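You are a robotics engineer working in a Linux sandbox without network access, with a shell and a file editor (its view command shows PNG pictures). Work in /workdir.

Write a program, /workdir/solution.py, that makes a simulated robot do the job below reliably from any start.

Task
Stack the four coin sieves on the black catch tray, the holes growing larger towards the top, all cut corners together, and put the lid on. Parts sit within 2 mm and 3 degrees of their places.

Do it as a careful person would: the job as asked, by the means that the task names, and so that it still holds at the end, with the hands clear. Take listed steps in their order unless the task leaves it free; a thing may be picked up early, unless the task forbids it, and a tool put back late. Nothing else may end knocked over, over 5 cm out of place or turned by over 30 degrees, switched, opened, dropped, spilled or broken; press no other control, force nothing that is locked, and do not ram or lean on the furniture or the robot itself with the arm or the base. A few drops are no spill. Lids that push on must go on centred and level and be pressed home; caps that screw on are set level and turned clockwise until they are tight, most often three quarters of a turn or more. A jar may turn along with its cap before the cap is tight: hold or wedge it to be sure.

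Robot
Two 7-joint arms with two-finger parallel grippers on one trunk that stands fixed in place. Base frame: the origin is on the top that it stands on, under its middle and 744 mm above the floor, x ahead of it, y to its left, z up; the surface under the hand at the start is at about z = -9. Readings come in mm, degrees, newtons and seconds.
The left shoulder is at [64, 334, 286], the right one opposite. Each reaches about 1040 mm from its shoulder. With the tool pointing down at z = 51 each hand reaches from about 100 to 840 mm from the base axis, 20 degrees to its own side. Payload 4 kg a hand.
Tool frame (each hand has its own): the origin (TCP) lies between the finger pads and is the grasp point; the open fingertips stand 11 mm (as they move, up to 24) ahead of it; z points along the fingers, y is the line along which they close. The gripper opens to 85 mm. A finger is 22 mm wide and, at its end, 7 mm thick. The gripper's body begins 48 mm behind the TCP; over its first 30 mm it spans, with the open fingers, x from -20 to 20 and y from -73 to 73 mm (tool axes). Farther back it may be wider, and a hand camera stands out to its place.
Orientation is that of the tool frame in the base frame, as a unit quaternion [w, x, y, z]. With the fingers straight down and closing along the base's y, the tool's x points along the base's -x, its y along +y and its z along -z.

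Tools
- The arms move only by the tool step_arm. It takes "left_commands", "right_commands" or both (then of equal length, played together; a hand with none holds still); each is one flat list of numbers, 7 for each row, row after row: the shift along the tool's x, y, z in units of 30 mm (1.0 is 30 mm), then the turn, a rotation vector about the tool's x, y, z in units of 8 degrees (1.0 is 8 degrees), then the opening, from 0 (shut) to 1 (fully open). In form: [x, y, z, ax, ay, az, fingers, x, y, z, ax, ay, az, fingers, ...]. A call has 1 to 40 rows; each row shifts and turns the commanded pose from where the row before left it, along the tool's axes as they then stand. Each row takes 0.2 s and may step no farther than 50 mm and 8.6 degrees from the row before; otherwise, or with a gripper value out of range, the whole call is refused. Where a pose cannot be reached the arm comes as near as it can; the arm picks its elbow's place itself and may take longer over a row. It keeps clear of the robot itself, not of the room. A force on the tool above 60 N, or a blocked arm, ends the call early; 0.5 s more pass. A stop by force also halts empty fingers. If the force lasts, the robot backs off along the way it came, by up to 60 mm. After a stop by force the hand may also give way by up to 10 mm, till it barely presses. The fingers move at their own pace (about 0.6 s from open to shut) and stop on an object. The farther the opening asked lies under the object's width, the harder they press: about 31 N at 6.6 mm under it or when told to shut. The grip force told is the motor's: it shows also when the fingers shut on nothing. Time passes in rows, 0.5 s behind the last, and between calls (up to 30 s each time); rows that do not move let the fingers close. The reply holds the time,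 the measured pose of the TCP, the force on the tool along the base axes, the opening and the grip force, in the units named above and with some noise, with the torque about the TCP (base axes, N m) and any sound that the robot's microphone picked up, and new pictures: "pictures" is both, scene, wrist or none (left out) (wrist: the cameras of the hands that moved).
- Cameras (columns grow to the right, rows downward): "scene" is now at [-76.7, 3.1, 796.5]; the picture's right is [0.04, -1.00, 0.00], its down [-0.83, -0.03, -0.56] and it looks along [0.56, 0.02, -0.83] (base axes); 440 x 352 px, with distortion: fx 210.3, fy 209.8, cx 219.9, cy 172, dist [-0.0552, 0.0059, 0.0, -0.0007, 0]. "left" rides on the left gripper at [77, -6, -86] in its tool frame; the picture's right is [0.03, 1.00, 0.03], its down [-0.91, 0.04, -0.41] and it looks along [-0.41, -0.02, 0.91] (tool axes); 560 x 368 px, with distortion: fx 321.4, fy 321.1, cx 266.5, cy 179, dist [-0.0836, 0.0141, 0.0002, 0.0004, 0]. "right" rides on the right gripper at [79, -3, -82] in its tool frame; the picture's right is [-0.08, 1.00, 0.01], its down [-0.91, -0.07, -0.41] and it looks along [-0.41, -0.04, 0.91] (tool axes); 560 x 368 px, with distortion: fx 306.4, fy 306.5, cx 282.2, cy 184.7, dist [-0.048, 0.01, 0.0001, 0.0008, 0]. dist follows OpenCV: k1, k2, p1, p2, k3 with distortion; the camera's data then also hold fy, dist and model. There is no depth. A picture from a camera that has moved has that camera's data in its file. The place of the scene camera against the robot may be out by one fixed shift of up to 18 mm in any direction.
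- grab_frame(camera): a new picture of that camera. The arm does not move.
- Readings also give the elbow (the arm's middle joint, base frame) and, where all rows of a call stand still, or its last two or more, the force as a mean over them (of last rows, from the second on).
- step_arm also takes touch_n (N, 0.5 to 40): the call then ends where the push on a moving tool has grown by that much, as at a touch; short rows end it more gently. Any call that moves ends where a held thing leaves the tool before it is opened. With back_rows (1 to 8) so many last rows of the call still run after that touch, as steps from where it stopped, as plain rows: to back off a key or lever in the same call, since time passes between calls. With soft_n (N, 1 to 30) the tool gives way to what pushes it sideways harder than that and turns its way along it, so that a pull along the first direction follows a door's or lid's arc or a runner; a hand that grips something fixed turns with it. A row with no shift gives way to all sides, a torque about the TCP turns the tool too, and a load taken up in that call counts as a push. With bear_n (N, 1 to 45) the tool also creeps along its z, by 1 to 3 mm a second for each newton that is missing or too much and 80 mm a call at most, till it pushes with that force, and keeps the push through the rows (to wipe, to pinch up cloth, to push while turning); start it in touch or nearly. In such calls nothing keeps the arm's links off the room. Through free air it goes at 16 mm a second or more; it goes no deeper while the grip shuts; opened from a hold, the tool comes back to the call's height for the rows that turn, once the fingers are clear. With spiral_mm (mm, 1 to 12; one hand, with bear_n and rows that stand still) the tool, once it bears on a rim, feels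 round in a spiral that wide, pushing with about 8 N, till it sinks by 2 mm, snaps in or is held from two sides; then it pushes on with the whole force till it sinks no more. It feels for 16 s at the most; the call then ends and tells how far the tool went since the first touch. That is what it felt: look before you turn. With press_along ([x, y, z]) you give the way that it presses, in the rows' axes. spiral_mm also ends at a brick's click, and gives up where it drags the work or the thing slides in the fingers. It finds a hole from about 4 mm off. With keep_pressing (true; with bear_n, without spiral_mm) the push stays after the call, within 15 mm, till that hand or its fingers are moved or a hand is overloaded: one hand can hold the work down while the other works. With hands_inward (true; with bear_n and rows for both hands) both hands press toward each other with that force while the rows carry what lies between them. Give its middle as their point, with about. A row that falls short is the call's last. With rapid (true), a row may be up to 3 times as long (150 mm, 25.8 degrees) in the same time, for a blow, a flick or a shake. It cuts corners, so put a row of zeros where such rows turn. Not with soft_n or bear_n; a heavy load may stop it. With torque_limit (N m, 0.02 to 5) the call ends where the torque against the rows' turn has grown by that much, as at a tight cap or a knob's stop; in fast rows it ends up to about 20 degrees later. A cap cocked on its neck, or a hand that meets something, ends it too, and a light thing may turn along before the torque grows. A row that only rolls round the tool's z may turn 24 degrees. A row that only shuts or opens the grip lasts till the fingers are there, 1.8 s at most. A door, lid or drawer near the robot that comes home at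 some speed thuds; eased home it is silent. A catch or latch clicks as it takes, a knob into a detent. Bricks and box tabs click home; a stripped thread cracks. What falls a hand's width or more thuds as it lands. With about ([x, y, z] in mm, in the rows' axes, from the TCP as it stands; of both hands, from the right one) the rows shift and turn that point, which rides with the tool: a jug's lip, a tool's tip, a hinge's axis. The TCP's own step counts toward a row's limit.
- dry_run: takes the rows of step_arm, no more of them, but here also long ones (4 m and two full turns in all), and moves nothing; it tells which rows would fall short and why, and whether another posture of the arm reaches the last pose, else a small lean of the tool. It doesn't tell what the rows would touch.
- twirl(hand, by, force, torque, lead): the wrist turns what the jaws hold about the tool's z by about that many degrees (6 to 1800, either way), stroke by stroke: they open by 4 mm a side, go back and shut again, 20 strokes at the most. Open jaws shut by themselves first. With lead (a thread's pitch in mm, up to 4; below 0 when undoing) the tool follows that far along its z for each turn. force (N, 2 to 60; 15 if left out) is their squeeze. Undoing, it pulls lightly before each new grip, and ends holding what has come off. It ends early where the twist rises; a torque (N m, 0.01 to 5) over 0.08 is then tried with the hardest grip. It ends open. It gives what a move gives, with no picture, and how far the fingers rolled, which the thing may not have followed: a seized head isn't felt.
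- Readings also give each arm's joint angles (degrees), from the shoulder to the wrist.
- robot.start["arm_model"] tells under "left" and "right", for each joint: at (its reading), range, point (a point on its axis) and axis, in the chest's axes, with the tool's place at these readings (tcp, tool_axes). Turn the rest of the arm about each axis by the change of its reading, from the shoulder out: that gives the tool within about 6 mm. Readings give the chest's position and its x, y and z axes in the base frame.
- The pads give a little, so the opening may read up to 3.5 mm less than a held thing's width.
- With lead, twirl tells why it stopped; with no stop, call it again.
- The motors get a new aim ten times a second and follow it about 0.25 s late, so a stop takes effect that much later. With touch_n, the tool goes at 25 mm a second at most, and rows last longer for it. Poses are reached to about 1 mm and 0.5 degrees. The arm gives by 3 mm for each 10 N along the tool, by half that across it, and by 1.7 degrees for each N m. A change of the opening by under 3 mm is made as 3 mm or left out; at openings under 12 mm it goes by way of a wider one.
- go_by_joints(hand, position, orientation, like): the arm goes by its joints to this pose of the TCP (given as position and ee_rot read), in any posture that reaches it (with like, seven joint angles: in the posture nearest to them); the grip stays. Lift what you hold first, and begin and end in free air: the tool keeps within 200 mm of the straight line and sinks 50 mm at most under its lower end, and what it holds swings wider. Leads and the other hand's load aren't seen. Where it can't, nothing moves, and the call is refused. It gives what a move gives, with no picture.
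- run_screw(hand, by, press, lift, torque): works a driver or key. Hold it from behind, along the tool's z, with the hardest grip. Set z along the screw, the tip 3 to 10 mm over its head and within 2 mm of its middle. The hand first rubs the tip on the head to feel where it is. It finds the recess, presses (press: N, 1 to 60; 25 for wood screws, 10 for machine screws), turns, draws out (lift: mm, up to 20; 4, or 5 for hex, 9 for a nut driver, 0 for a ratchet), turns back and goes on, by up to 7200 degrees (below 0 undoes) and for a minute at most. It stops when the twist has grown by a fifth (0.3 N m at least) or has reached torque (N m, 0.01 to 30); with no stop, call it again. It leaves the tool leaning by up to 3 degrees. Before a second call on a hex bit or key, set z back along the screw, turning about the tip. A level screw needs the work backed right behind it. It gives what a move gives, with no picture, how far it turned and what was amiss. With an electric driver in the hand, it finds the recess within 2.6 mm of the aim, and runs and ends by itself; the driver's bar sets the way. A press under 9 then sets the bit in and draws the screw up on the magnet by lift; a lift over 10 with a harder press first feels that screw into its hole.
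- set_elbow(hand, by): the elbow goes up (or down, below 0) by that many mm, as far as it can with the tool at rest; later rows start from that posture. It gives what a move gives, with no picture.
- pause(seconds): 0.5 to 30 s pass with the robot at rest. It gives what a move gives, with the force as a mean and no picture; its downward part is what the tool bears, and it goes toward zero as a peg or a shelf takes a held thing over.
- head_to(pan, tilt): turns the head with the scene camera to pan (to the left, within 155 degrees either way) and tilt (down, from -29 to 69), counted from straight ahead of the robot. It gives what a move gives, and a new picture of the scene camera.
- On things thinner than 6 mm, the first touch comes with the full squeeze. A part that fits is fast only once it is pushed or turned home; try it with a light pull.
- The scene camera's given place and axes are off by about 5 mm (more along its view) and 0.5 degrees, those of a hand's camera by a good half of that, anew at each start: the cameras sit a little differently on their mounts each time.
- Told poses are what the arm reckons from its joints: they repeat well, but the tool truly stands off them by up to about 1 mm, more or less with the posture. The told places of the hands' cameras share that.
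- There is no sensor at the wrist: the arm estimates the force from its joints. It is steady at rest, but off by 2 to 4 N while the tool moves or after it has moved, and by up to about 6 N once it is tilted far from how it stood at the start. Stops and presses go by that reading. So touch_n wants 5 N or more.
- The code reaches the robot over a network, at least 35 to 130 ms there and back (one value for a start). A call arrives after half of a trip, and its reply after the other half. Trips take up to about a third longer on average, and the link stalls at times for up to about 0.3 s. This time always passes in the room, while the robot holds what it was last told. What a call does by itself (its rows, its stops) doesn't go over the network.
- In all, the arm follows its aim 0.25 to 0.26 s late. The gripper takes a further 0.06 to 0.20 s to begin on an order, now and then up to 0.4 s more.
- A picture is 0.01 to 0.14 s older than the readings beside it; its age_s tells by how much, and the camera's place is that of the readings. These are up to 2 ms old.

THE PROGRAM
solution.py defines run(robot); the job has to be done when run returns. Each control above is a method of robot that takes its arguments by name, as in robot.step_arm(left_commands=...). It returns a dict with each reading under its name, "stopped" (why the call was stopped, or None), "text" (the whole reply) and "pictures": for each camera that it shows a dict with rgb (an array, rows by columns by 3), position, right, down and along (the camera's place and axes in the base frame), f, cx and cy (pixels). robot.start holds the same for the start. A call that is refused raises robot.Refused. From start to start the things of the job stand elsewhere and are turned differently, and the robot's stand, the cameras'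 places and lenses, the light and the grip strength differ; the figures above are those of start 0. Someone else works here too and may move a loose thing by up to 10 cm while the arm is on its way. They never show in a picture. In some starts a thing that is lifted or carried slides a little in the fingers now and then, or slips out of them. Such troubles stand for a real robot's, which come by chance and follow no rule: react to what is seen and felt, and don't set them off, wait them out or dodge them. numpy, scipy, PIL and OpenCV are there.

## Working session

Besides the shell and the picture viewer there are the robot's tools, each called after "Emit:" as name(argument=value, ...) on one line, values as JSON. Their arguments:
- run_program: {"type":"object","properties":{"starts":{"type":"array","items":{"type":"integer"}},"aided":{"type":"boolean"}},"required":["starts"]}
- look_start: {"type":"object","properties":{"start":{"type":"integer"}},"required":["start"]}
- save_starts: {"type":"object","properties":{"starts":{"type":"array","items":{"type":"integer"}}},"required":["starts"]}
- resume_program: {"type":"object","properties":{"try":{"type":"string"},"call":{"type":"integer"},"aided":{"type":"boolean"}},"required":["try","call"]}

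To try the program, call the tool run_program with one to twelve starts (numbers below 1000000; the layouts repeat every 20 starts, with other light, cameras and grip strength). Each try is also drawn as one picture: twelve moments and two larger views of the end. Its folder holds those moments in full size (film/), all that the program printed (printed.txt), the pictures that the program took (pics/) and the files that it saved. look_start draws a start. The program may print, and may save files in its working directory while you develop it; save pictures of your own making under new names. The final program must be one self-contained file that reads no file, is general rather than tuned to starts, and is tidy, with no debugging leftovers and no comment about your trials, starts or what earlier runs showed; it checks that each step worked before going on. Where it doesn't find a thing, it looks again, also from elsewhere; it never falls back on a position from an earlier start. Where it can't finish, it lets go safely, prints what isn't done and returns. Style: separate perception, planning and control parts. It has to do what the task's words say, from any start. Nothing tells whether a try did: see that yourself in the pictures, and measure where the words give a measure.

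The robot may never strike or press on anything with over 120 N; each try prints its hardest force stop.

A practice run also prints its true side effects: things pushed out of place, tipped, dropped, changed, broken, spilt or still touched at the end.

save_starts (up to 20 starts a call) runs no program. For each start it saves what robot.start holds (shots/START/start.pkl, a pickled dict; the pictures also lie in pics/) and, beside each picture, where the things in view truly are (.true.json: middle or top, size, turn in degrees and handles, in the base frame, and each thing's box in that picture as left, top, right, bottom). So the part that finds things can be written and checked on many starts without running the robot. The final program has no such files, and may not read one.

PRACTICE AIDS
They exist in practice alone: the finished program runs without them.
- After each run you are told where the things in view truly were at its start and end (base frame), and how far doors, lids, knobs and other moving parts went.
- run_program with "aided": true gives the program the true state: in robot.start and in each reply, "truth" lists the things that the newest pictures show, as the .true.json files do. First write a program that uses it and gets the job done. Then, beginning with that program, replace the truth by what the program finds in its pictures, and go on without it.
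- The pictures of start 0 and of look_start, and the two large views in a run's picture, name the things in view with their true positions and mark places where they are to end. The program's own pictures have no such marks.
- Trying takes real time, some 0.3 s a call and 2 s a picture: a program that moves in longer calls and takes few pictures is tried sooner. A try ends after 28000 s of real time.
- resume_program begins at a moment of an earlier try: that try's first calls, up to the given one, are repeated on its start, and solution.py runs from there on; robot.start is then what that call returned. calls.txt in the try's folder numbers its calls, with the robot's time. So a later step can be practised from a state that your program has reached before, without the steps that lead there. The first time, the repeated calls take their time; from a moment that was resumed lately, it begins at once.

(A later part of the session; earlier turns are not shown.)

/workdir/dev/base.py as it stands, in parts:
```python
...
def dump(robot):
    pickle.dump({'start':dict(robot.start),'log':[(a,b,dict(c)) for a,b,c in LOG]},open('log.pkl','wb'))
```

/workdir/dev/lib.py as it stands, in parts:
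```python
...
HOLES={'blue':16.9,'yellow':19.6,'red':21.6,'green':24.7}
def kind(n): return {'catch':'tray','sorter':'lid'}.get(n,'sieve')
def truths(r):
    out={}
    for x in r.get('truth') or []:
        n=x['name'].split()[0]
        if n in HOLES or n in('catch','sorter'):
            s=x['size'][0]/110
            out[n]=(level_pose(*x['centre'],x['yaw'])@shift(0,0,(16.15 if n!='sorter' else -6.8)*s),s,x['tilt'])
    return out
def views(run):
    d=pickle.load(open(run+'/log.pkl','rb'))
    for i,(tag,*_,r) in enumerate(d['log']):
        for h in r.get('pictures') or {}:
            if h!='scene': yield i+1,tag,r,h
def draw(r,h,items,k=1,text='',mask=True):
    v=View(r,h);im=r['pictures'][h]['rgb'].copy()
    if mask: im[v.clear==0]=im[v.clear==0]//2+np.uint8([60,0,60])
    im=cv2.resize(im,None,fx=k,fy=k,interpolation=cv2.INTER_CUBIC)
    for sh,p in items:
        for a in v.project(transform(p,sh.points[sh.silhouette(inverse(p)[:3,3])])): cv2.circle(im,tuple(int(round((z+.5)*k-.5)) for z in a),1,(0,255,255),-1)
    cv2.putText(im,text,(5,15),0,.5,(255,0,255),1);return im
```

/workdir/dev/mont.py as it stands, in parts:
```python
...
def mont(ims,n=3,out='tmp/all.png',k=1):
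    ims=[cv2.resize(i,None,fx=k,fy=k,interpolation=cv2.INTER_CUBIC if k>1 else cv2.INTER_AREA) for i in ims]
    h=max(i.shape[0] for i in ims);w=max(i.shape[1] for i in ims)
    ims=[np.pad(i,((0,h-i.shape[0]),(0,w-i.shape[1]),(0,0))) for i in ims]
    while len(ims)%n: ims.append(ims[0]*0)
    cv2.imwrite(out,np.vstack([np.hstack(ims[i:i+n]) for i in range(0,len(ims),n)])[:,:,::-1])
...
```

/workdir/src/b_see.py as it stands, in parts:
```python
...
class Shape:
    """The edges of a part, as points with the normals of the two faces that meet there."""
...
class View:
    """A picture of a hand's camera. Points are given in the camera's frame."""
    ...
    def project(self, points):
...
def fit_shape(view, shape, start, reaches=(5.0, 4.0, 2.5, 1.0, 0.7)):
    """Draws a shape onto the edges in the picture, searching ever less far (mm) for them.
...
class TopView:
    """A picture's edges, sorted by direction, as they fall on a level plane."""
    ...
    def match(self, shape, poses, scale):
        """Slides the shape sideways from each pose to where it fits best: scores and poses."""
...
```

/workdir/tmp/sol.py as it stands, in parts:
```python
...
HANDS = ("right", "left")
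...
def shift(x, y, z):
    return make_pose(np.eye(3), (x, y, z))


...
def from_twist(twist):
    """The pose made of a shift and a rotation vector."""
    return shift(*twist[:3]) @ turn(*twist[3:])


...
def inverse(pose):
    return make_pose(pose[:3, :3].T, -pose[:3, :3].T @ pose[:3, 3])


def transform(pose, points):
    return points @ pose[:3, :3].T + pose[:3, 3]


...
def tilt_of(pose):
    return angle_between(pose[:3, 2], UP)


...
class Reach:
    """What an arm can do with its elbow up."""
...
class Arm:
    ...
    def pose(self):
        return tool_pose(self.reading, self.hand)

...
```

```bash
cd /workdir && cat dev/aided.py dev/logger.py dev/lib.py dev/mont.py tmp/t1.py
```

```text
def run(robot):
    arms={h:Arm(robot,h) for h in HANDS};reaches={h:a.reach for h,a in arms.items()}
    mounts={}
    for h in HANDS:
        p=robot.start['pictures'][h];mounts[h]=inverse(arms[h].pose)@make_pose(np.c_[p['right'],p['down'],p['along']],p['position'])
    focal={h:robot.start['pictures'][h]['f'] for h in HANDS}
    scale=robot.truth['catch']['size'][0]/110
    parts={}
    def update():
        for n,x in robot.truth.items():
            if n not in ('catch','sorter','blue','red','green','yellow'): continue
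            k={'catch':'tray','sorter':'lid'}.get(n,'sieve')
            T=level_pose(*x['centre'],x['yaw'])@shift(0,0,(16 if k!='lid' else -6.8)*scale)
            if n in parts:
                if np.linalg.norm((parts[n].pose-T)[:3,3])>4 and n!=held[0]: print('MOVED',n,(T-parts[n].pose)[:3,3],x['yaw'],robot.tag,len(robot.log))
                parts[n].pose=T
            else: parts[n]=Part(k,T)
    held=[None]
    update()
    def travel(a,goal,hull=None,**k):
        a.go(plan_route(a.reach,a.aim,goal,hand_points(85) if hull is None else hull,[p for n,p in parts.items() if n!=held[0]],scale),**k);update()
    def use(h):
        for o,a in arms.items():
            if o!=h and not a.parked: robot.tag='park';travel(a,a.reach.parking());a.parked=True
        arms[h].parked=False;return arms[h]
    def look(h,target,dist,tag,**k):
        a=use(h);v=plan_views(a.reach,a.aim,mounts[h],target,dist,**k)
        if not v: print('no view',tag);return None
        a.opening=85;robot.tag=tag;travel(a,v[0][1],rest=1,picture=True);return a.pose
    def near(T): return min(HANDS,key=lambda h:abs(np.linalg.norm(T[:2,3]-reaches[h].shoulder[:2])-520))
    for x in (280,520,760):
        a=use('right');R=turn(0,0,180)@FINGERS_DOWN@turn(0,18,0)
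        robot.tag='survey';travel(a,shift(x,-20,420)@R@shift(*-mounts['right'][:3,3]),rest=1,picture=True)
    h=near(parts['catch'].pose);seen=[]
    for i in range(2): seen.append(look(h,parts['catch'].pose[:3,3],focal[h]*.68,'look catch',unlike=seen))
    def transfer(n,goalf,below):
        p=parts[n];others=[q for q in parts.values() if q is not p]
        plans=plan_transfers(reaches,p,goalf(),others,scale)
        if not plans: raise Setback('no plan '+n)
        h=plans[0][1];look(h,p.pose[:3,3],focal[h]*.68,'look '+n)
        for c,h,g in plan_transfers(reaches,p,goalf(),others,scale)[:6]:
            a=use(h);up=shift(0,0,APPROACH)
            if a.can_follow([p.pose@up@g.tool,p.pose@g.tool,p.pose@up@g.tool,lookout_pose(goalf(),inverse(g.tool)),goalf()@g.tool]): break
        (n,h,round(c,2),g.cost,len(plans))
        for i in range(3):
            was=p.pose;a.opening=g.opening;robot.tag='pre '+n;travel(a,p.pose@up@g.tool,rest=1,picture=True)
            if abs(was-p.pose).max()<3: break
        robot.tag='down '+n;a.go([p.pose@g.tool],stride=10,touch_n=10);a.grip(0);held[0]=n
        ih=inverse(a.pose)@p.pose
        robot.tag='lift '+n;a.go([shift(0,0,25)@a.aim],stride=15)
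        hull=np.vstack([hand_points(20),transform(ih,underside(p.kind,scale))])
        robot.tag='hover %s %s'%(n,below);travel(a,lookout_pose(goalf(),ih),hull,rest=1,picture=True)
        (print if abs(to_twist(inverse(a.pose@ih)@p.pose)).max()>2 or robot.truth[n]['tilt'] else lambda *a:0)(n,'  w',a.width,'inhand',to_twist(inverse(a.pose@ih)@p.pose),robot.truth[n]['tilt'],a.reading[h+'_joint angles'])
        ih=inverse(a.pose)@p.pose;G=goalf()
        robot.tag='over '+n;a.go([G@shift(0,0,HOVER)@inverse(ih),G@shift(0,0,12)@inverse(ih)],stride=20,rest=2);f0=a.force
        robot.tag='set '+n;t=a.move([G@shift(0,0,-2)@inverse(ih)],stride=2.5,rest=2,touch_n=7)
        ('  set',t,to_twist(inverse(G)@a.pose@ih),a.force-f0)
        a.grip(g.opening);a.go([shift(0,0,40)@a.aim],stride=20)
        p.pose=G;look(h,G[:3,3],focal[h]*.68,'check '+n);held[0]=None
        (print if abs(to_twist(inverse(G)@p.pose)).max()>2 else lambda *a:0)(n,'  result',to_twist(inverse(G)@p.pose),robot.truth[n]['tilt'],a.reading['time_s'])
    try:
        pad=robot.truth['grey'];P=level_pose(*pad['centre'],pad['yaw']);y=(inverse(P)@parts['catch'].pose)[1,3];m=pad['size'][1]/2-abs(y)
        print('tray margin',m)
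        if m<15:
            G=shift(*(-np.sign(y)*P[:3,1]*min(40,28-m)))@parts['catch'].pose;G[2,3]=pad['foot_top_z'][1]+32*scale
            transfer('catch',lambda:G,'none')
        below='catch'
        for n in ['blue','yellow','red','green','sorter']:
            transfer(n,lambda:seat_on(parts[below].pose,parts[n].kind,scale),below);below=n
    except Setback as e:
        print('SETBACK',e,robot.tag)
        n=held[0];held[0]=None;robot.tag='after';robot.pause(seconds=1);robot.grab_frame(camera='scene');update()
        if n:
            print(robot.truth[n]);h=[h for h in HANDS if not arms[h].parked][0];print(arms[h].pose[:3,3],arms[h].width)
            look(h,parts[n].pose[:3,3],350,'dropped '+n);look(h,parts[n].pose[:3,3],220,'dropped '+n)

# ---- development logging wrapper
import pickle, time
class Logged:
    def __init__(s,robot):
        s._r=robot;s.start=robot.start;s.Refused=robot.Refused;s.log=[];s.tag='';s.truth={};s._t(robot.start)
    def _t(s,r):
        for x in r.get('truth') or []: s.truth[x['name'].split()[0]]=x
    def __getattr__(s,n):
        f=getattr(s._r,n)
        def g(**k):
            r=f(**k);s._t(r);s.log.append((s.tag,n,{a:b for a,b in k.items() if 'commands' not in a},dict(r)))
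            if (r.get('stopped') and 'as much as was asked' not in r['stopped']) or 'short' in r['text'] or 'sound' in r['text']: print('   [%d]'%len(s.log),n,s.tag,r.get('time_s'),r.get('stopped'),[l for l in r['text'].split('\n') if 'short' in l or 'sound' in l])
            return r
        return g
_run=run
def run(robot):
    global ROBOT
    np.set_printoptions(precision=2,suppress=True,linewidth=200)
    ROBOT=Logged(robot)
    try: _run(ROBOT)
    finally: pickle.dump({'start':dict(robot.start),'log':ROBOT.log},open('log.pkl','wb'))
import sys,glob,pickle,time,os
os.environ['OMP_NUM_THREADS']='1'
sys.path.insert(0,'/workdir/dev');sys.path.insert(0,'/workdir/tmp')
open('/workdir/tmp/sol.py','w').write(''.join(open(f).read() for f in sorted(glob.glob('/workdir/src/*.py'))))
from sol import *
import sol
from mont import mont
np.set_printoptions(precision=2,suppress=True,linewidth=200)
HOLES={'blue':16.9,'yellow':19.6,'red':21.6,'green':24.7}
def kind(n): return {'catch':'tray','sorter':'lid'}.get(n,'sieve')
def truths(r):
    out={}
    for x in r.get('truth') or []:
        n=x['name'].split()[0]
        if n in HOLES or n in('catch','sorter'):
            s=x['size'][0]/110
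            out[n]=(level_pose(*x['centre'],x['yaw'])@shift(0,0,(16.15 if n!='sorter' else -6.8)*s),s,x['tilt'])
    return out
def views(run):
    d=pickle.load(open(run+'/log.pkl','rb'))
    for i,(tag,*_,r) in enumerate(d['log']):
        for h in r.get('pictures') or {}:
            if h!='scene': yield i+1,tag,r,h
def draw(r,h,items,k=1,text='',mask=True):
    v=View(r,h);im=r['pictures'][h]['rgb'].copy()
    if mask: im[v.clear==0]=im[v.clear==0]//2+np.uint8([60,0,60])
    im=cv2.resize(im,None,fx=k,fy=k,interpolation=cv2.INTER_CUBIC)
    for sh,p in items:
        for a in v.project(transform(p,sh.points[sh.silhouette(inverse(p)[:3,3])])): cv2.circle(im,tuple(int(round((z+.5)*k-.5)) for z in a),1,(0,255,255),-1)
    cv2.putText(im,text,(5,15),0,.5,(255,0,255),1);return im
import pickle,cv2,numpy as np,sys
def mont(ims,n=3,out='tmp/all.png',k=1):
    ims=[cv2.resize(i,None,fx=k,fy=k,interpolation=cv2.INTER_CUBIC if k>1 else cv2.INTER_AREA) for i in ims]
    h=max(i.shape[0] for i in ims);w=max(i.shape[1] for i in ims)
    ims=[np.pad(i,((0,h-i.shape[0]),(0,w-i.shape[1]),(0,0))) for i in ims]
    while len(ims)%n: ims.append(ims[0]*0)
    cv2.imwrite(out,np.vstack([np.hstack(ims[i:i+n]) for i in range(0,len(ims),n)])[:,:,::-1])
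if __name__=='__main__':
    d=pickle.load(open(sys.argv[1]+'/log.pkl','rb'));ims=[]
    for tag,*_,r in d['log']:
        for c,p in r.get('pictures',{}).items():
            if len(sys.argv)>4 and tag not in sys.argv[4:]: continue
            im=p['rgb'].copy();cv2.putText(im,tag,(5,20),0,0.6,(255,0,255),1);ims.append(im)
    mont(ims,int(sys.argv[2]),k=float(sys.argv[3]))
import sys;sys.path.insert(0,'dev')
from lib import *
from collections import defaultdict
st=defaultdict(list);ims=[]
for run in sorted(glob.glob('runs/00[56]_*')):
    for i,tag,r,h in views(run):
        w=tag.split();tr=truths(r);v=View(r,h)
        if w[0]=='survey': continue
        for j,n in enumerate(w[1:]):
            if n not in tr: continue
            T,s,tilt=tr[n]
            if tilt>6: continue
            sh=Shape(kind(n),HOLES.get(n,0),seated=w[0]=='check' or j==1)
            def rel(T):
                Z=inverse(v.told)@T;Z[:3,3]/=s;return Z
            t0=time.time()
            top=TopView(v,v.told,T[2,3],280)
            sc,ps=top.match(Shape(kind(n),HOLES.get(n,0),seated=w[0]=='check' or j==1,spacing=9),[T@turn(0,0,a) for a in(-3,0,3)],s)
            f=fit_shape(v,sh,rel(ps[sc.argmax()]))
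            if f is None: print('none',run,tag,n);continue
            Z=f.pose.copy();Z[:3,3]*=s;E=v.told@Z
            e=v.tool[:3,:3].T@(E-T)[:3,3];yaw=to_twist(inverse(T)@E)[5]
            st[(w[0]+str(j),n)].append([sc.max(),f.matched,f.in_view,f.sides,abs(tilt_of(E)-tilt),abs(yaw),abs(e[2]),measure_holes(v,f.pose)])
            if f.matched<.72 or abs(tilt_of(E)-tilt)>2: ims.append(draw(r,h,[(sh,f.pose)],1,f'{run[5:]} {tag} {n} m{f.matched:.2f} t{tilt_of(E):.1f}/{tilt}'))
            if w[0]=='hover' and j==0: v.hide(transform(f.pose,np.vstack([outline(30,0,z,0)[0] for z in(0,-SIDE[kind(n)])])))
for k,a in sorted(st.items()): a=np.array(a);print(k,len(a),'min',a.min(0)[[0,1,2,3,7]],'med',np.median(a,0)[[0,1,4,7]],'max',a.max(0)[4:])
print(len(ims),time.time()-t0);mont(ims[:9],3)
```

```bash
cd /workdir && python3 dev/mont.py runs/006_start9 4 0.75 && ls runs/006_start9 runs/006_start9/film && cat shots/0/pics/000_scene.true.json | head -150
```

```text
runs/006_start9:
calls.txt
film
film.png
log.pkl
pics
printed.txt
solution.py

runs/006_start9/film:
00_0s.png
01_13s.png
02_30s.png
03_44s.png
04_55s.png
05_67s.png
06_80s.png
07_92s.png
08_106s.png
09_124s.png
10_140s.png
11_154s.png
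{"time_s": 0.0, "things": [{"name": "catch tray", "centre": [520.0, 164.0, 11.0], "size": [110.0, 110.0, 32.0], "yaw": 47.0, "tilt": 5, "foot_top_z": [-12.0, 33.0], "box": [175, 145, 209, 173]}, {"name": "blue coin sieve", "centre": [318.0, -144.0, 11.0], "size": [110.0, 110.0, 32.0], "yaw": -80.0, "tilt": 0, "foot_top_z": [-5.0, 27.0], "box": [246, 183, 277, 213]}, {"name": "yellow coin sieve", "centre": [688.0, 126.0, 11.0], "size": [110.0, 110.0, 32.0], "yaw": 1.0, "tilt": 0, "foot_top_z": [-5.0, 27.0], "box": [191, 122, 214, 142]}, {"name": "red coin sieve", "centre": [322.0, 126.0, 11.0], "size": [110.0, 110.0, 32.0], "yaw": 13.0, "tilt": 0, "foot_top_z": [-5.0, 27.0], "box": [181, 181, 211, 210]}, {"name": "green coin sieve", "centre": [704.0, -128.0, 11.0], "size": [110.0, 110.0, 32.0], "yaw": -179.0, "tilt": 0, "foot_top_z": [-5.0, 27.0], "box": [242, 121, 266, 140]}, {"name": "sorter lid", "centre": [497.0, -121.0, 12.0], "size": [110.0, 110.0, 34.0], "yaw": -1.0, "tilt": 0, "foot_top_z": [-5.0, 29.0], "box": [241, 155, 266, 175]}, {"name": "grey desk pad", "centre": [525.0, 9.0, -7.0], "size": [611.0, 307.0, 4.0], "yaw": -176.0, "tilt": 0, "foot_top_z": [-9.0, -5.0], "box": [189, 116, 267, 223]}]}
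```

View /workdir/tmp/all.png

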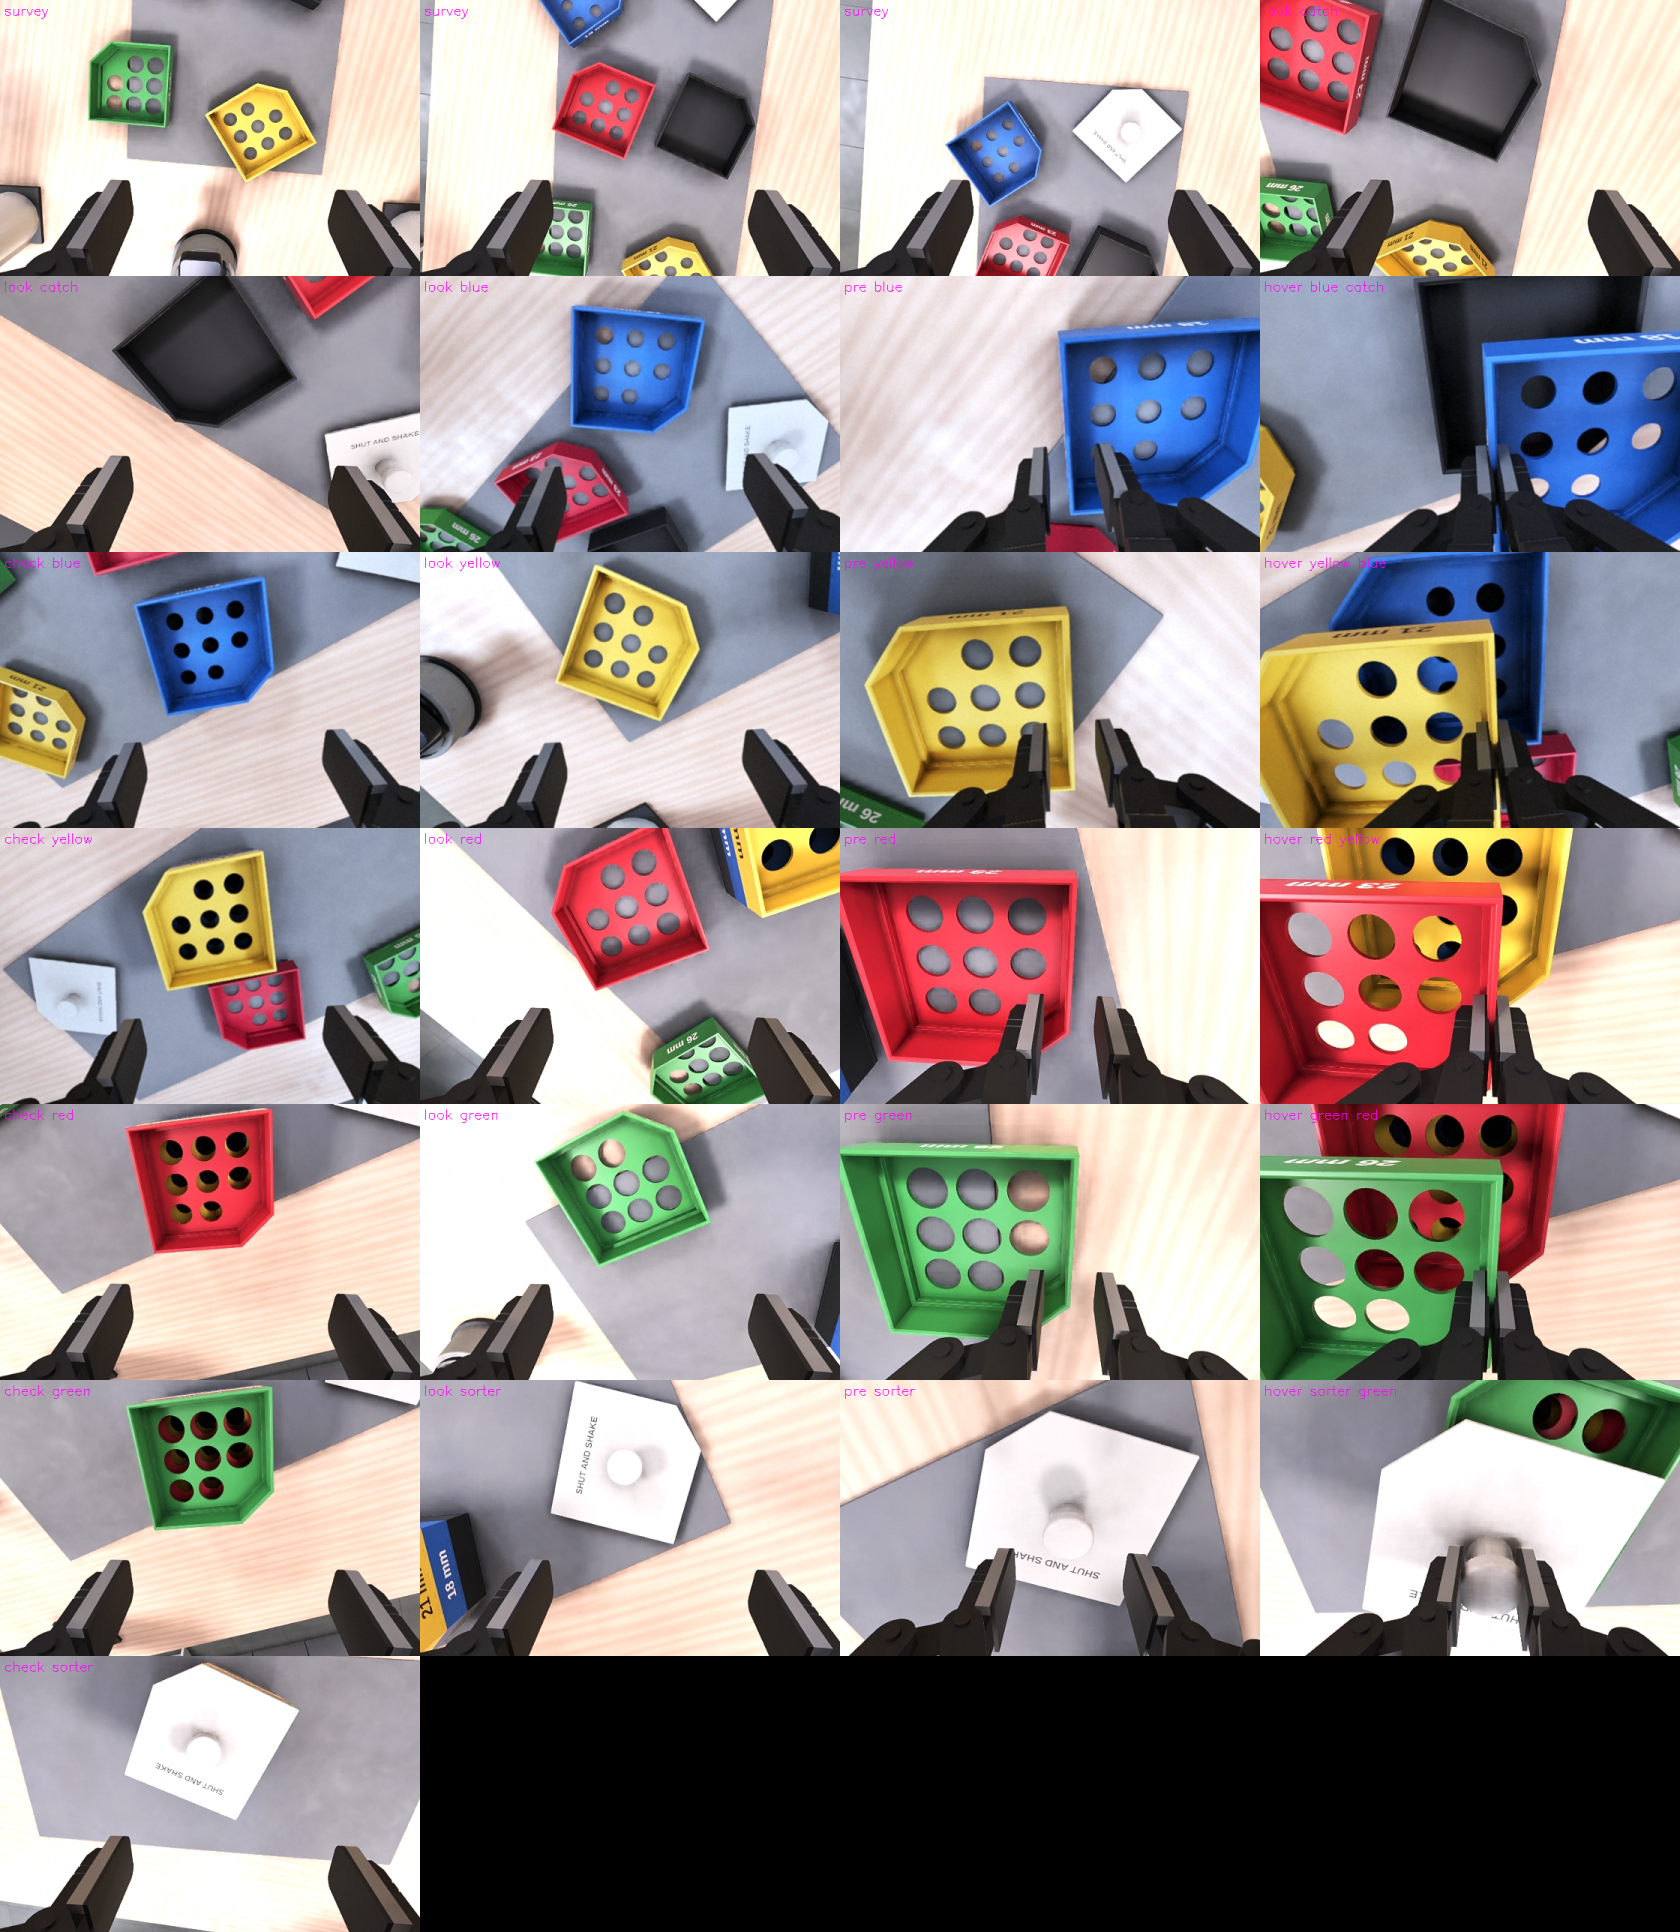

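```bash
cd /workdir && ls start0 start0/pics pics; python3 -c "
import cv2,numpy as np
a=cv2.imread('start0/pics/000_scene.png');b=cv2.imread('start0/pics/000_left.png');print(a.shape,b.shape)
import sys;sys.path.insert(0,'dev')
from mont import mont
mont([a[:,:,::-1],b[:,:,::-1]],2,k=1.5 if a.shape[1]<600 else 1)
"; cat runs/006_start6/printed.txt | tail -20
```

```text
pics:

start0:
pics

start0/pics:
000_left.json
000_left.png
000_right.json
000_right.png
000_scene.json
000_scene.png
(352, 440, 3) (368, 560, 3)
tray margin 63.59386316265886
   [13] step_arm hover blue catch 39.0 stopped in row 7 (right hand): the held thing left the tool; the commanded pose is now the measured one []
SETBACK the right arm stopped: stopped in row 7 (right hand): the held thing left the tool; the commanded pose is now the measured one hover blue catch
MOVED catch [ 63. -59.   0.] -170.0 after 15
MOVED blue [128.  20.   0.] -157.0 after 15
{'name': 'blue coin sieve', 'centre': [320.0, 26.0, 16.0], 'size': [109.0, 109.0, 32.0], 'yaw': -157.0, 'tilt': 0, 'foot_top_z': [0.0, 32.0]}
[412.7  43.2  83.8] 0.0
```

View /workdir/tmp/all.png

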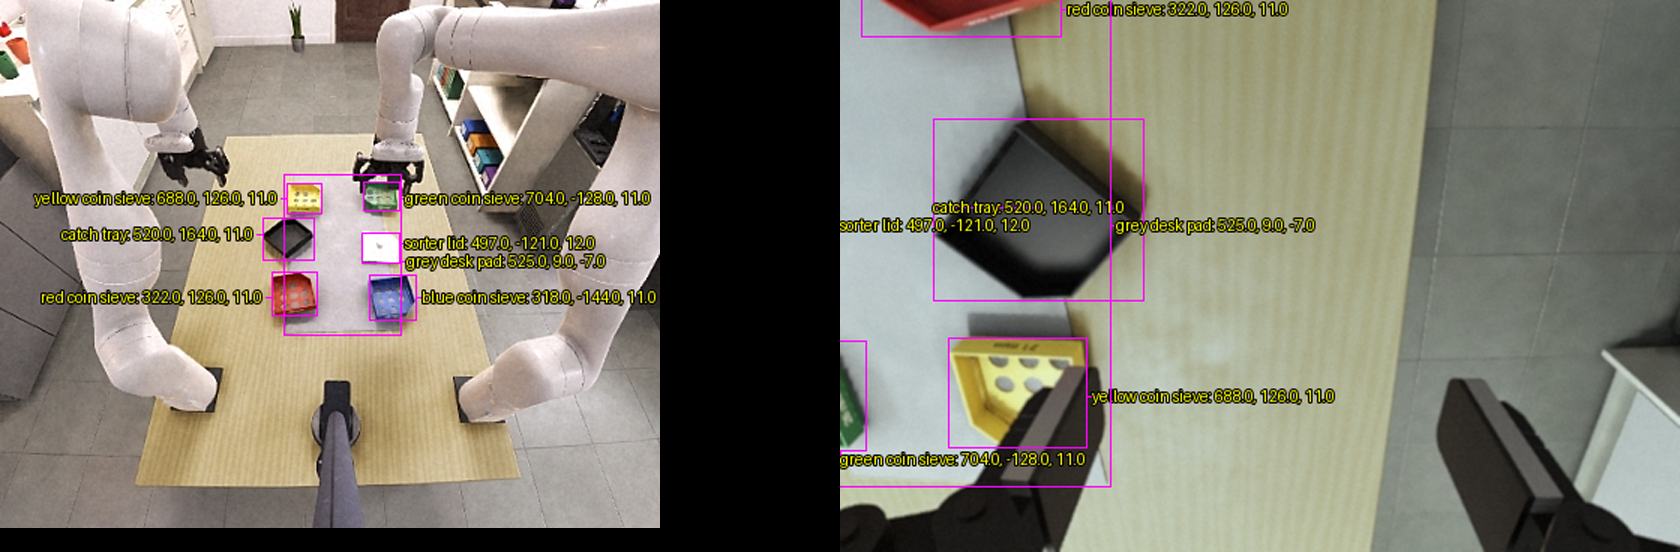

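```bash
cd /workdir && cat > tmp/t2.py <<'EOF'
import sys;sys.path.insert(0,'dev')
from lib import *
ims=[]
for run in sorted(glob.glob('runs/00[56]_*')):
    out=[]
    for i,tag,r,h in views(run):
        w=tag.split();tr=truths(r);v=View(r,h)
        if w[0] not in('look','check'): continue
        n=w[1];T,s,tilt=tr[n]
        sh=Shape(kind(n),HOLES.get(n,0),seated=w[0]=='check')
        Z=inverse(v.told)@T;Z[:3,3]/=s
        f=fit_shape(v,sh,Z,(7,5,4,2.5,1,.7))
        Z=f.pose.copy();Z[:3,3]*=s;E=v.told@Z
        out.append('%s%s%s %.1f'%(h[0],w[0][0],n[0],(E-T)[2,3]))
        if n=='catch' and abs(tilt_of(E)-tilt)>2:
            im=draw(r,h,[(sh,f.pose)],2,'',False);c=v.project(f.pose[:3,3][None])[0]*2
            im=(255*(im/255.)**.55).astype(np.uint8)
            x=int(np.clip(c[0]-280,0,im.shape[1]-560));y=int(np.clip(c[1]-280,0,im.shape[0]-560));ims.append(im[y:y+560,x:x+560])
    print(run[5:],' '.join(out))
mont(ims[:6],3)
d=pickle.load(open('runs/006_start9/log.pkl','rb'))
for tag,m,k,r in d['log'][:24]: print(tag,r['left_position'],r['right_position'],np.round(r['left_joint angles']),np.round(r['right_joint angles']),r['left_force'],r['right_force'])
R=Reach(d['start'],'left');print(R.__dict__,d['start']['arm_model']['left']['range'])
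EOF
python3 tmp/t2.py
```

```text
005_start1 rlc -1.9 rlc -0.2 llc -2.3 lcc -0.7 rlb 0.2 rcb -0.3 lly -0.4 lcy -0.6 rlr 0.9 rcr -0.5 llg -0.0 lcg -1.0 rls -0.7 rcs -0.7
005_start14 rlc 3.3 rlc 6.6 rlc 5.6 rcc 4.4 rlb 7.1 rcb 5.6 rly 7.3 rcy 6.0 rlr 6.7 rcr 6.0 rlg 6.7 rcg 5.8 lls -1.7 lcs -2.8
006_start0 
006_start10 rlc -2.7 rlc -2.2 llb -1.8 lcb -2.2 lly -0.6 lcy -1.7 rlr -2.0 rcr -2.7 rlg -2.2 rcg -2.2 rls -2.7 rcs -3.3
006_start11 llc 7.2 llc -1.1 rlb 5.9 rcb 5.4 rly 5.7 rcy 5.0 rlr 5.4 rcr 5.7 llg 2.0 lcg 1.4 lls 2.4 lcs 2.1
006_start12 llc -1.1 llc -0.1 rlb 2.5 rcb 2.1 lly -0.3 lcy -0.3 llr -0.2 lcr -0.6 llg -0.1
006_start2 rlc -1.2 rlc -1.1 llc 0.3 lcc 0.4 llb 0.4 lcb -0.3 rly 0.1 rcy -1.0 rlr -0.1 rcr -1.7 rlg -0.3
006_start3 llc -1.3 llc -0.4 llb 2.2 lcb 1.5 lly 2.6 lcy 1.3 rlr 4.1 rcr 4.0 rlg 3.7 rcg 2.9 lls 1.4 lcs 1.2
006_start4 rlc -0.8 rlc -1.7 llb 3.3 lcb 2.9 lly 3.6
006_start5 llc -4.3 llc -4.7 llb -3.0
006_start6 rlc 15.6 rlc 3.0 rlb 6.8
006_start7 llc 5.0 llc 4.7 llb 6.1 lcb 4.4 rly 0.5 rcy -0.2 llr 6.4
006_start8 llc 2.3 llc 2.6 rlc 3.9 rcc 2.9 llb 1.5 lcb 2.3
006_start9 rlc 4.1 rlc 3.8 llb -13.7 lcb -14.9 lly -13.9 lcy -14.5 rlr 5.6 rcr 5.3 rlg 5.7 rcg 4.7 rls 5.8 rcs 4.2
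park [317.2, 641.8, 286.8] [416.4, -195.3, 323.3] [-35.  15.  21.  94.  -6.  73.   6.] [-22.  18. -57.  91.  15.  79. 144.] [-1.9, -0.2, -2.4] [0.0, 0.1, -0.1]
survey [317.4, 641.7, 287.1] [228.6, -23.0, 313.8] [-35.  15.  21.  94.  -6.  73.   7.] [ 25.   6. -56. 104.  24.  71. -88.] [-2.1, -0.3, -2.3] [-1.5, -2.6, -1.9]
survey [317.4, 641.7, 287.1] [469.2, -23.8, 313.5] [-35.  15.  21.  94.  -6.  73.   7.] [ 13.  25. -47.  85.  35.  70. -66.] [-2.0, -0.4, -2.1] [-1.2, -0.3, -1.6]
survey [317.4, 641.8, 287.2] [708.1, -23.5, 313.7] [-35.  15.  21.  94.  -6.  73.   7.] [ 20.  53. -40.  30.  44.  88. -38.] [-2.0, -0.3, -2.2] [-0.3, -2.2, 0.6]
look catch [317.4, 641.7, 287.0] [466.4, -134.1, 177.3] [-35.  15.  21.  94.  -6.  73.   7.] [ -6.  36. -50.  96.  30.  62. -53.] [-1.9, -0.4, -2.3] [-0.3, -2.6, 1.0]
look catch [317.4, 641.7, 287.1] [498.8, -113.5, 177.0] [-35.  15.  21.  94.  -6.  73.   7.] [-11.  54. -76.  88.  53.  80.  51.] [-2.0, -0.4, -2.1] [-1.2, -1.1, -0.6]
park [317.4, 641.7, 287.1] [314.3, -642.0, 287.3] [-35.  15.  21.  94.  -6.  73.   7.] [-91.  24. -58.  92.  20.  75. -20.] [-2.0, -0.5, -2.1] [0.2, -0.9, -0.7]
look blue [669.8, 62.0, 186.6] [314.1, -641.5, 287.0] [ 25.  57.   5.  36.  -4.  88. -67.] [-91.  24. -58.  92.  20.  75. -20.] [-0.5, 0.3, -1.9] [0.0, -1.1, -0.2]Traceback (most recent call last):
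  File "/workdir/tmp/t2.py", line 22, in <module>
    for tag,m,k,r in d['log'][:24]: print(tag,r['left_position'],r['right_position'],np.round(r['left_joint angles']),np.round(r['right_joint angles']),r['left_force'],r['right_force'])
                                              ~^^^^^^^^^^^^^^^^^
KeyError: 'left_position'
```

View /workdir/tmp/all.png

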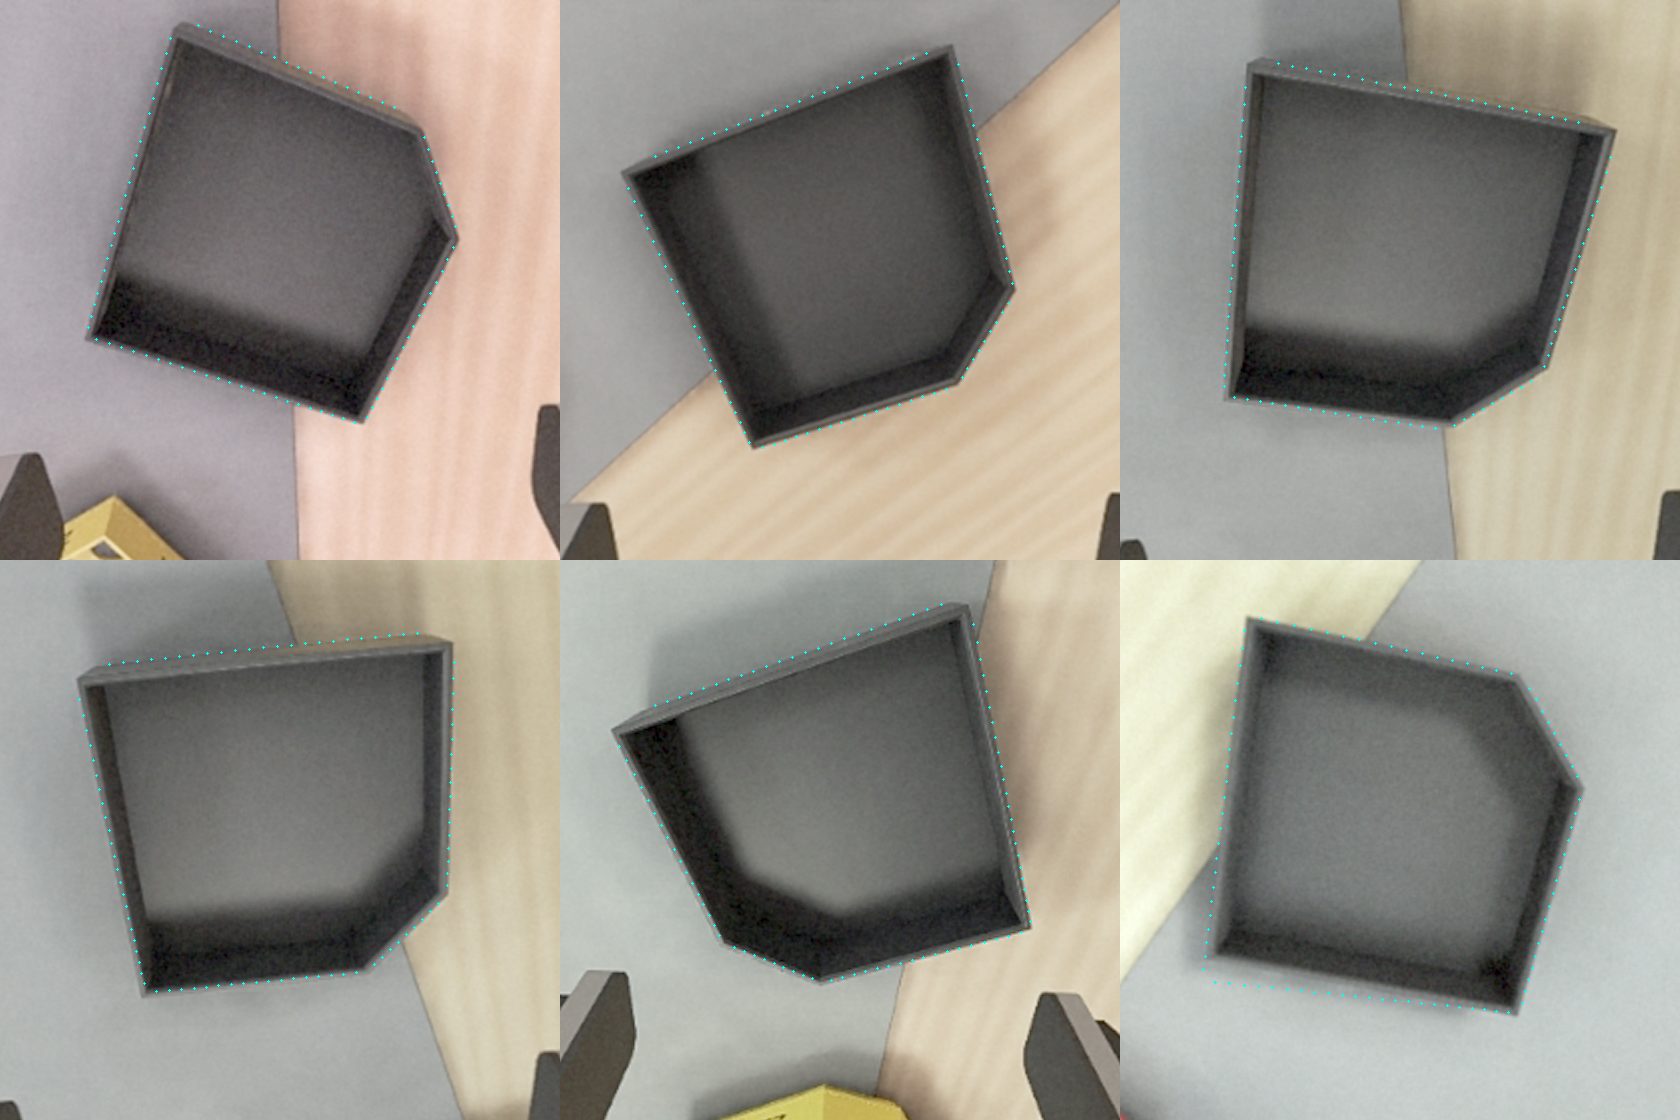

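```bash
cd /workdir && cat > tmp/t3.py <<'EOF'
import sys;sys.path.insert(0,'dev')
from lib import *
from scipy.optimize import least_squares
res={};ims=[]
for run in sorted(glob.glob('runs/00[56]_*')):
  for hand in HANDS:
    obs=[];last=None
    for i,tag,r,h in views(run):
        w=tag.split();tr=truths(r)
        if h!=hand or w[0] not in('look','check','pre','survey'): continue
        v=View(r,h)
        if w[0]=='look': last=r
        for n in (w[1:] or tr):
            T,s,tilt=tr[n]
            if tilt or n not in HOLES: continue
            sh=Shape(kind(n),HOLES.get(n,0),seated=w[0]=='check')
            top=TopView(v,v.told,T[2,3],400)
            sc,ps=top.match(sh,[T@shift(0,0,a) for a in(-12,-6,0,6)],s)
            Z=inverse(v.told)@ps[sc.argmax()];Z[:3,3]/=s
            f=fit_shape(v,sh,Z)
            if f and f.matched>.8 and f.in_view>.7: obs.append((v.told,f.pose,T,s))
    if len(obs)<3: continue
    def fun(x):
        o=[]
        for told,Z,T,s in obs:
            Z=Z.copy();Z[:3,3]*=s*(1+x[6]/100);o+=list((told@from_twist(x[:6])@Z-T)[:3,3])
        return np.r_[o,x[3:6]*1.5,x[6]*.3]
    q=least_squares(fun,np.zeros(7));res[run,hand]=q.x
    print(run[5:],hand,len(obs),q.x,'rms %.2f'%q.fun[:-4].std())
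    if last and len(ims)<12:
        v=View(last,hand);k=4;im=cv2.resize(last['pictures'][hand]['rgb'],None,fx=k,fy=k,interpolation=cv2.INTER_CUBIC);im=(255*(im/255.)**.6).astype(np.uint8)
        C=inverse(v.told@from_twist(q.x[:6]))@v.tool
        for sd in(-1,1):
            P=np.array([(-11,42.5,-25),(-11,42.5,11),(11,42.5,11),(11,49.5,11),(11,49.5,-25)])*(1,sd,1)
            px=(v.project(transform(C,P))+.5)*k-.5;cv2.polylines(im,[np.int32(px)],False,(0,255,255),1)
            c=px[1];x=int(np.clip(c[0]-200+sd*110,0,im.shape[1]-400));y=int(np.clip(c[1]-230,0,im.shape[0]-480));ims.append(im[y:y+480,x:x+400].copy())
pickle.dump(res,open('tmp/mounts.pkl','wb'));mont(ims[:8],4)
EOF
python3 tmp/t3.py
```

```text
005_start1 right 11 [ 3.66  2.98  1.82  0.05  0.2  -0.25 -0.08] rms 0.62
005_start1 left 6 [-0.98  0.96 -0.7  -0.28 -0.03 -0.19  0.29] rms 0.39
005_start14 right 16 [ 0.97 -2.21  6.1  -0.15 -0.   -0.2   0.18] rms 0.57
006_start10 right 4 [ 1.98 -0.71 -3.59  0.41  0.39 -0.08 -0.15] rms 0.31
006_start10 left 4 [-0.55  1.31 -0.64  0.59 -0.23  0.18 -0.51] rms 0.50
006_start11 right 7 [ 0.27  0.05  6.74  0.23  0.47  0.16 -0.52] rms 0.55
006_start11 left 3 [ 2.69 -1.64  2.6  -0.04 -0.12 -0.09 -0.54] rms 0.35
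006_start12 right 7 [ 4.79  0.09  3.95 -0.2   0.32  0.5  -0.73] rms 0.72
006_start12 left 7 [-1.   -0.79  1.18 -0.01 -0.1  -0.06 -0.71] rms 0.28
006_start2 right 12 [ 3.32 -0.35 -0.68 -0.16  0.01 -0.21  0.26] rms 0.49
006_start2 left 3 [-6.28  0.44  1.45  0.06  0.11  0.03 -0.37] rms 0.22
006_start3 right 11 [-0.89  0.14  4.24  0.28 -0.08 -0.18 -0.1 ] rms 0.40
006_start3 left 6 [ 3.97 -0.48  1.91 -0.06 -0.2  -0.18 -0.03] rms 0.42
006_start4 right 5 [ 2.17 -2.15  0.95 -0.2  -0.37 -0.08 -0.05] rms 0.29
006_start4 left 5 [-0.83  2.47  4.81  0.07 -0.06 -0.03  0.03] rms 0.40
006_start5 right 4 [ 6.77 -2.94  2.72 -0.4  -1.1   0.12 -0.17] rms 0.99
006_start6 right 5 [ 3.    4.11 10.31 -0.19  0.08 -0.12 -0.62] rms 0.31
006_start7 right 9 [ 1.23 -2.38 -1.2   0.18  0.38 -0.16 -0.11] rms 0.77
006_start7 left 5 [ 0.83 -0.92  6.1  -0.04 -0.11 -0.09 -0.1 ] rms 0.41
006_start8 right 4 [ 0.92  0.02  4.88 -0.23 -0.15 -0.22 -0.05] rms 0.39
006_start8 left 3 [-0.06  1.71  3.38 -0.06  0.01 -0.04 -0.03] rms 0.27
006_start9 right 11 [-1.3   3.26  8.46 -0.12  0.26 -0.06 -0.3 ] rms 0.41
006_start9 left 6 [ -0.65   4.61 -13.4    0.31  -0.02   0.21  -0.24] rms 0.36
```

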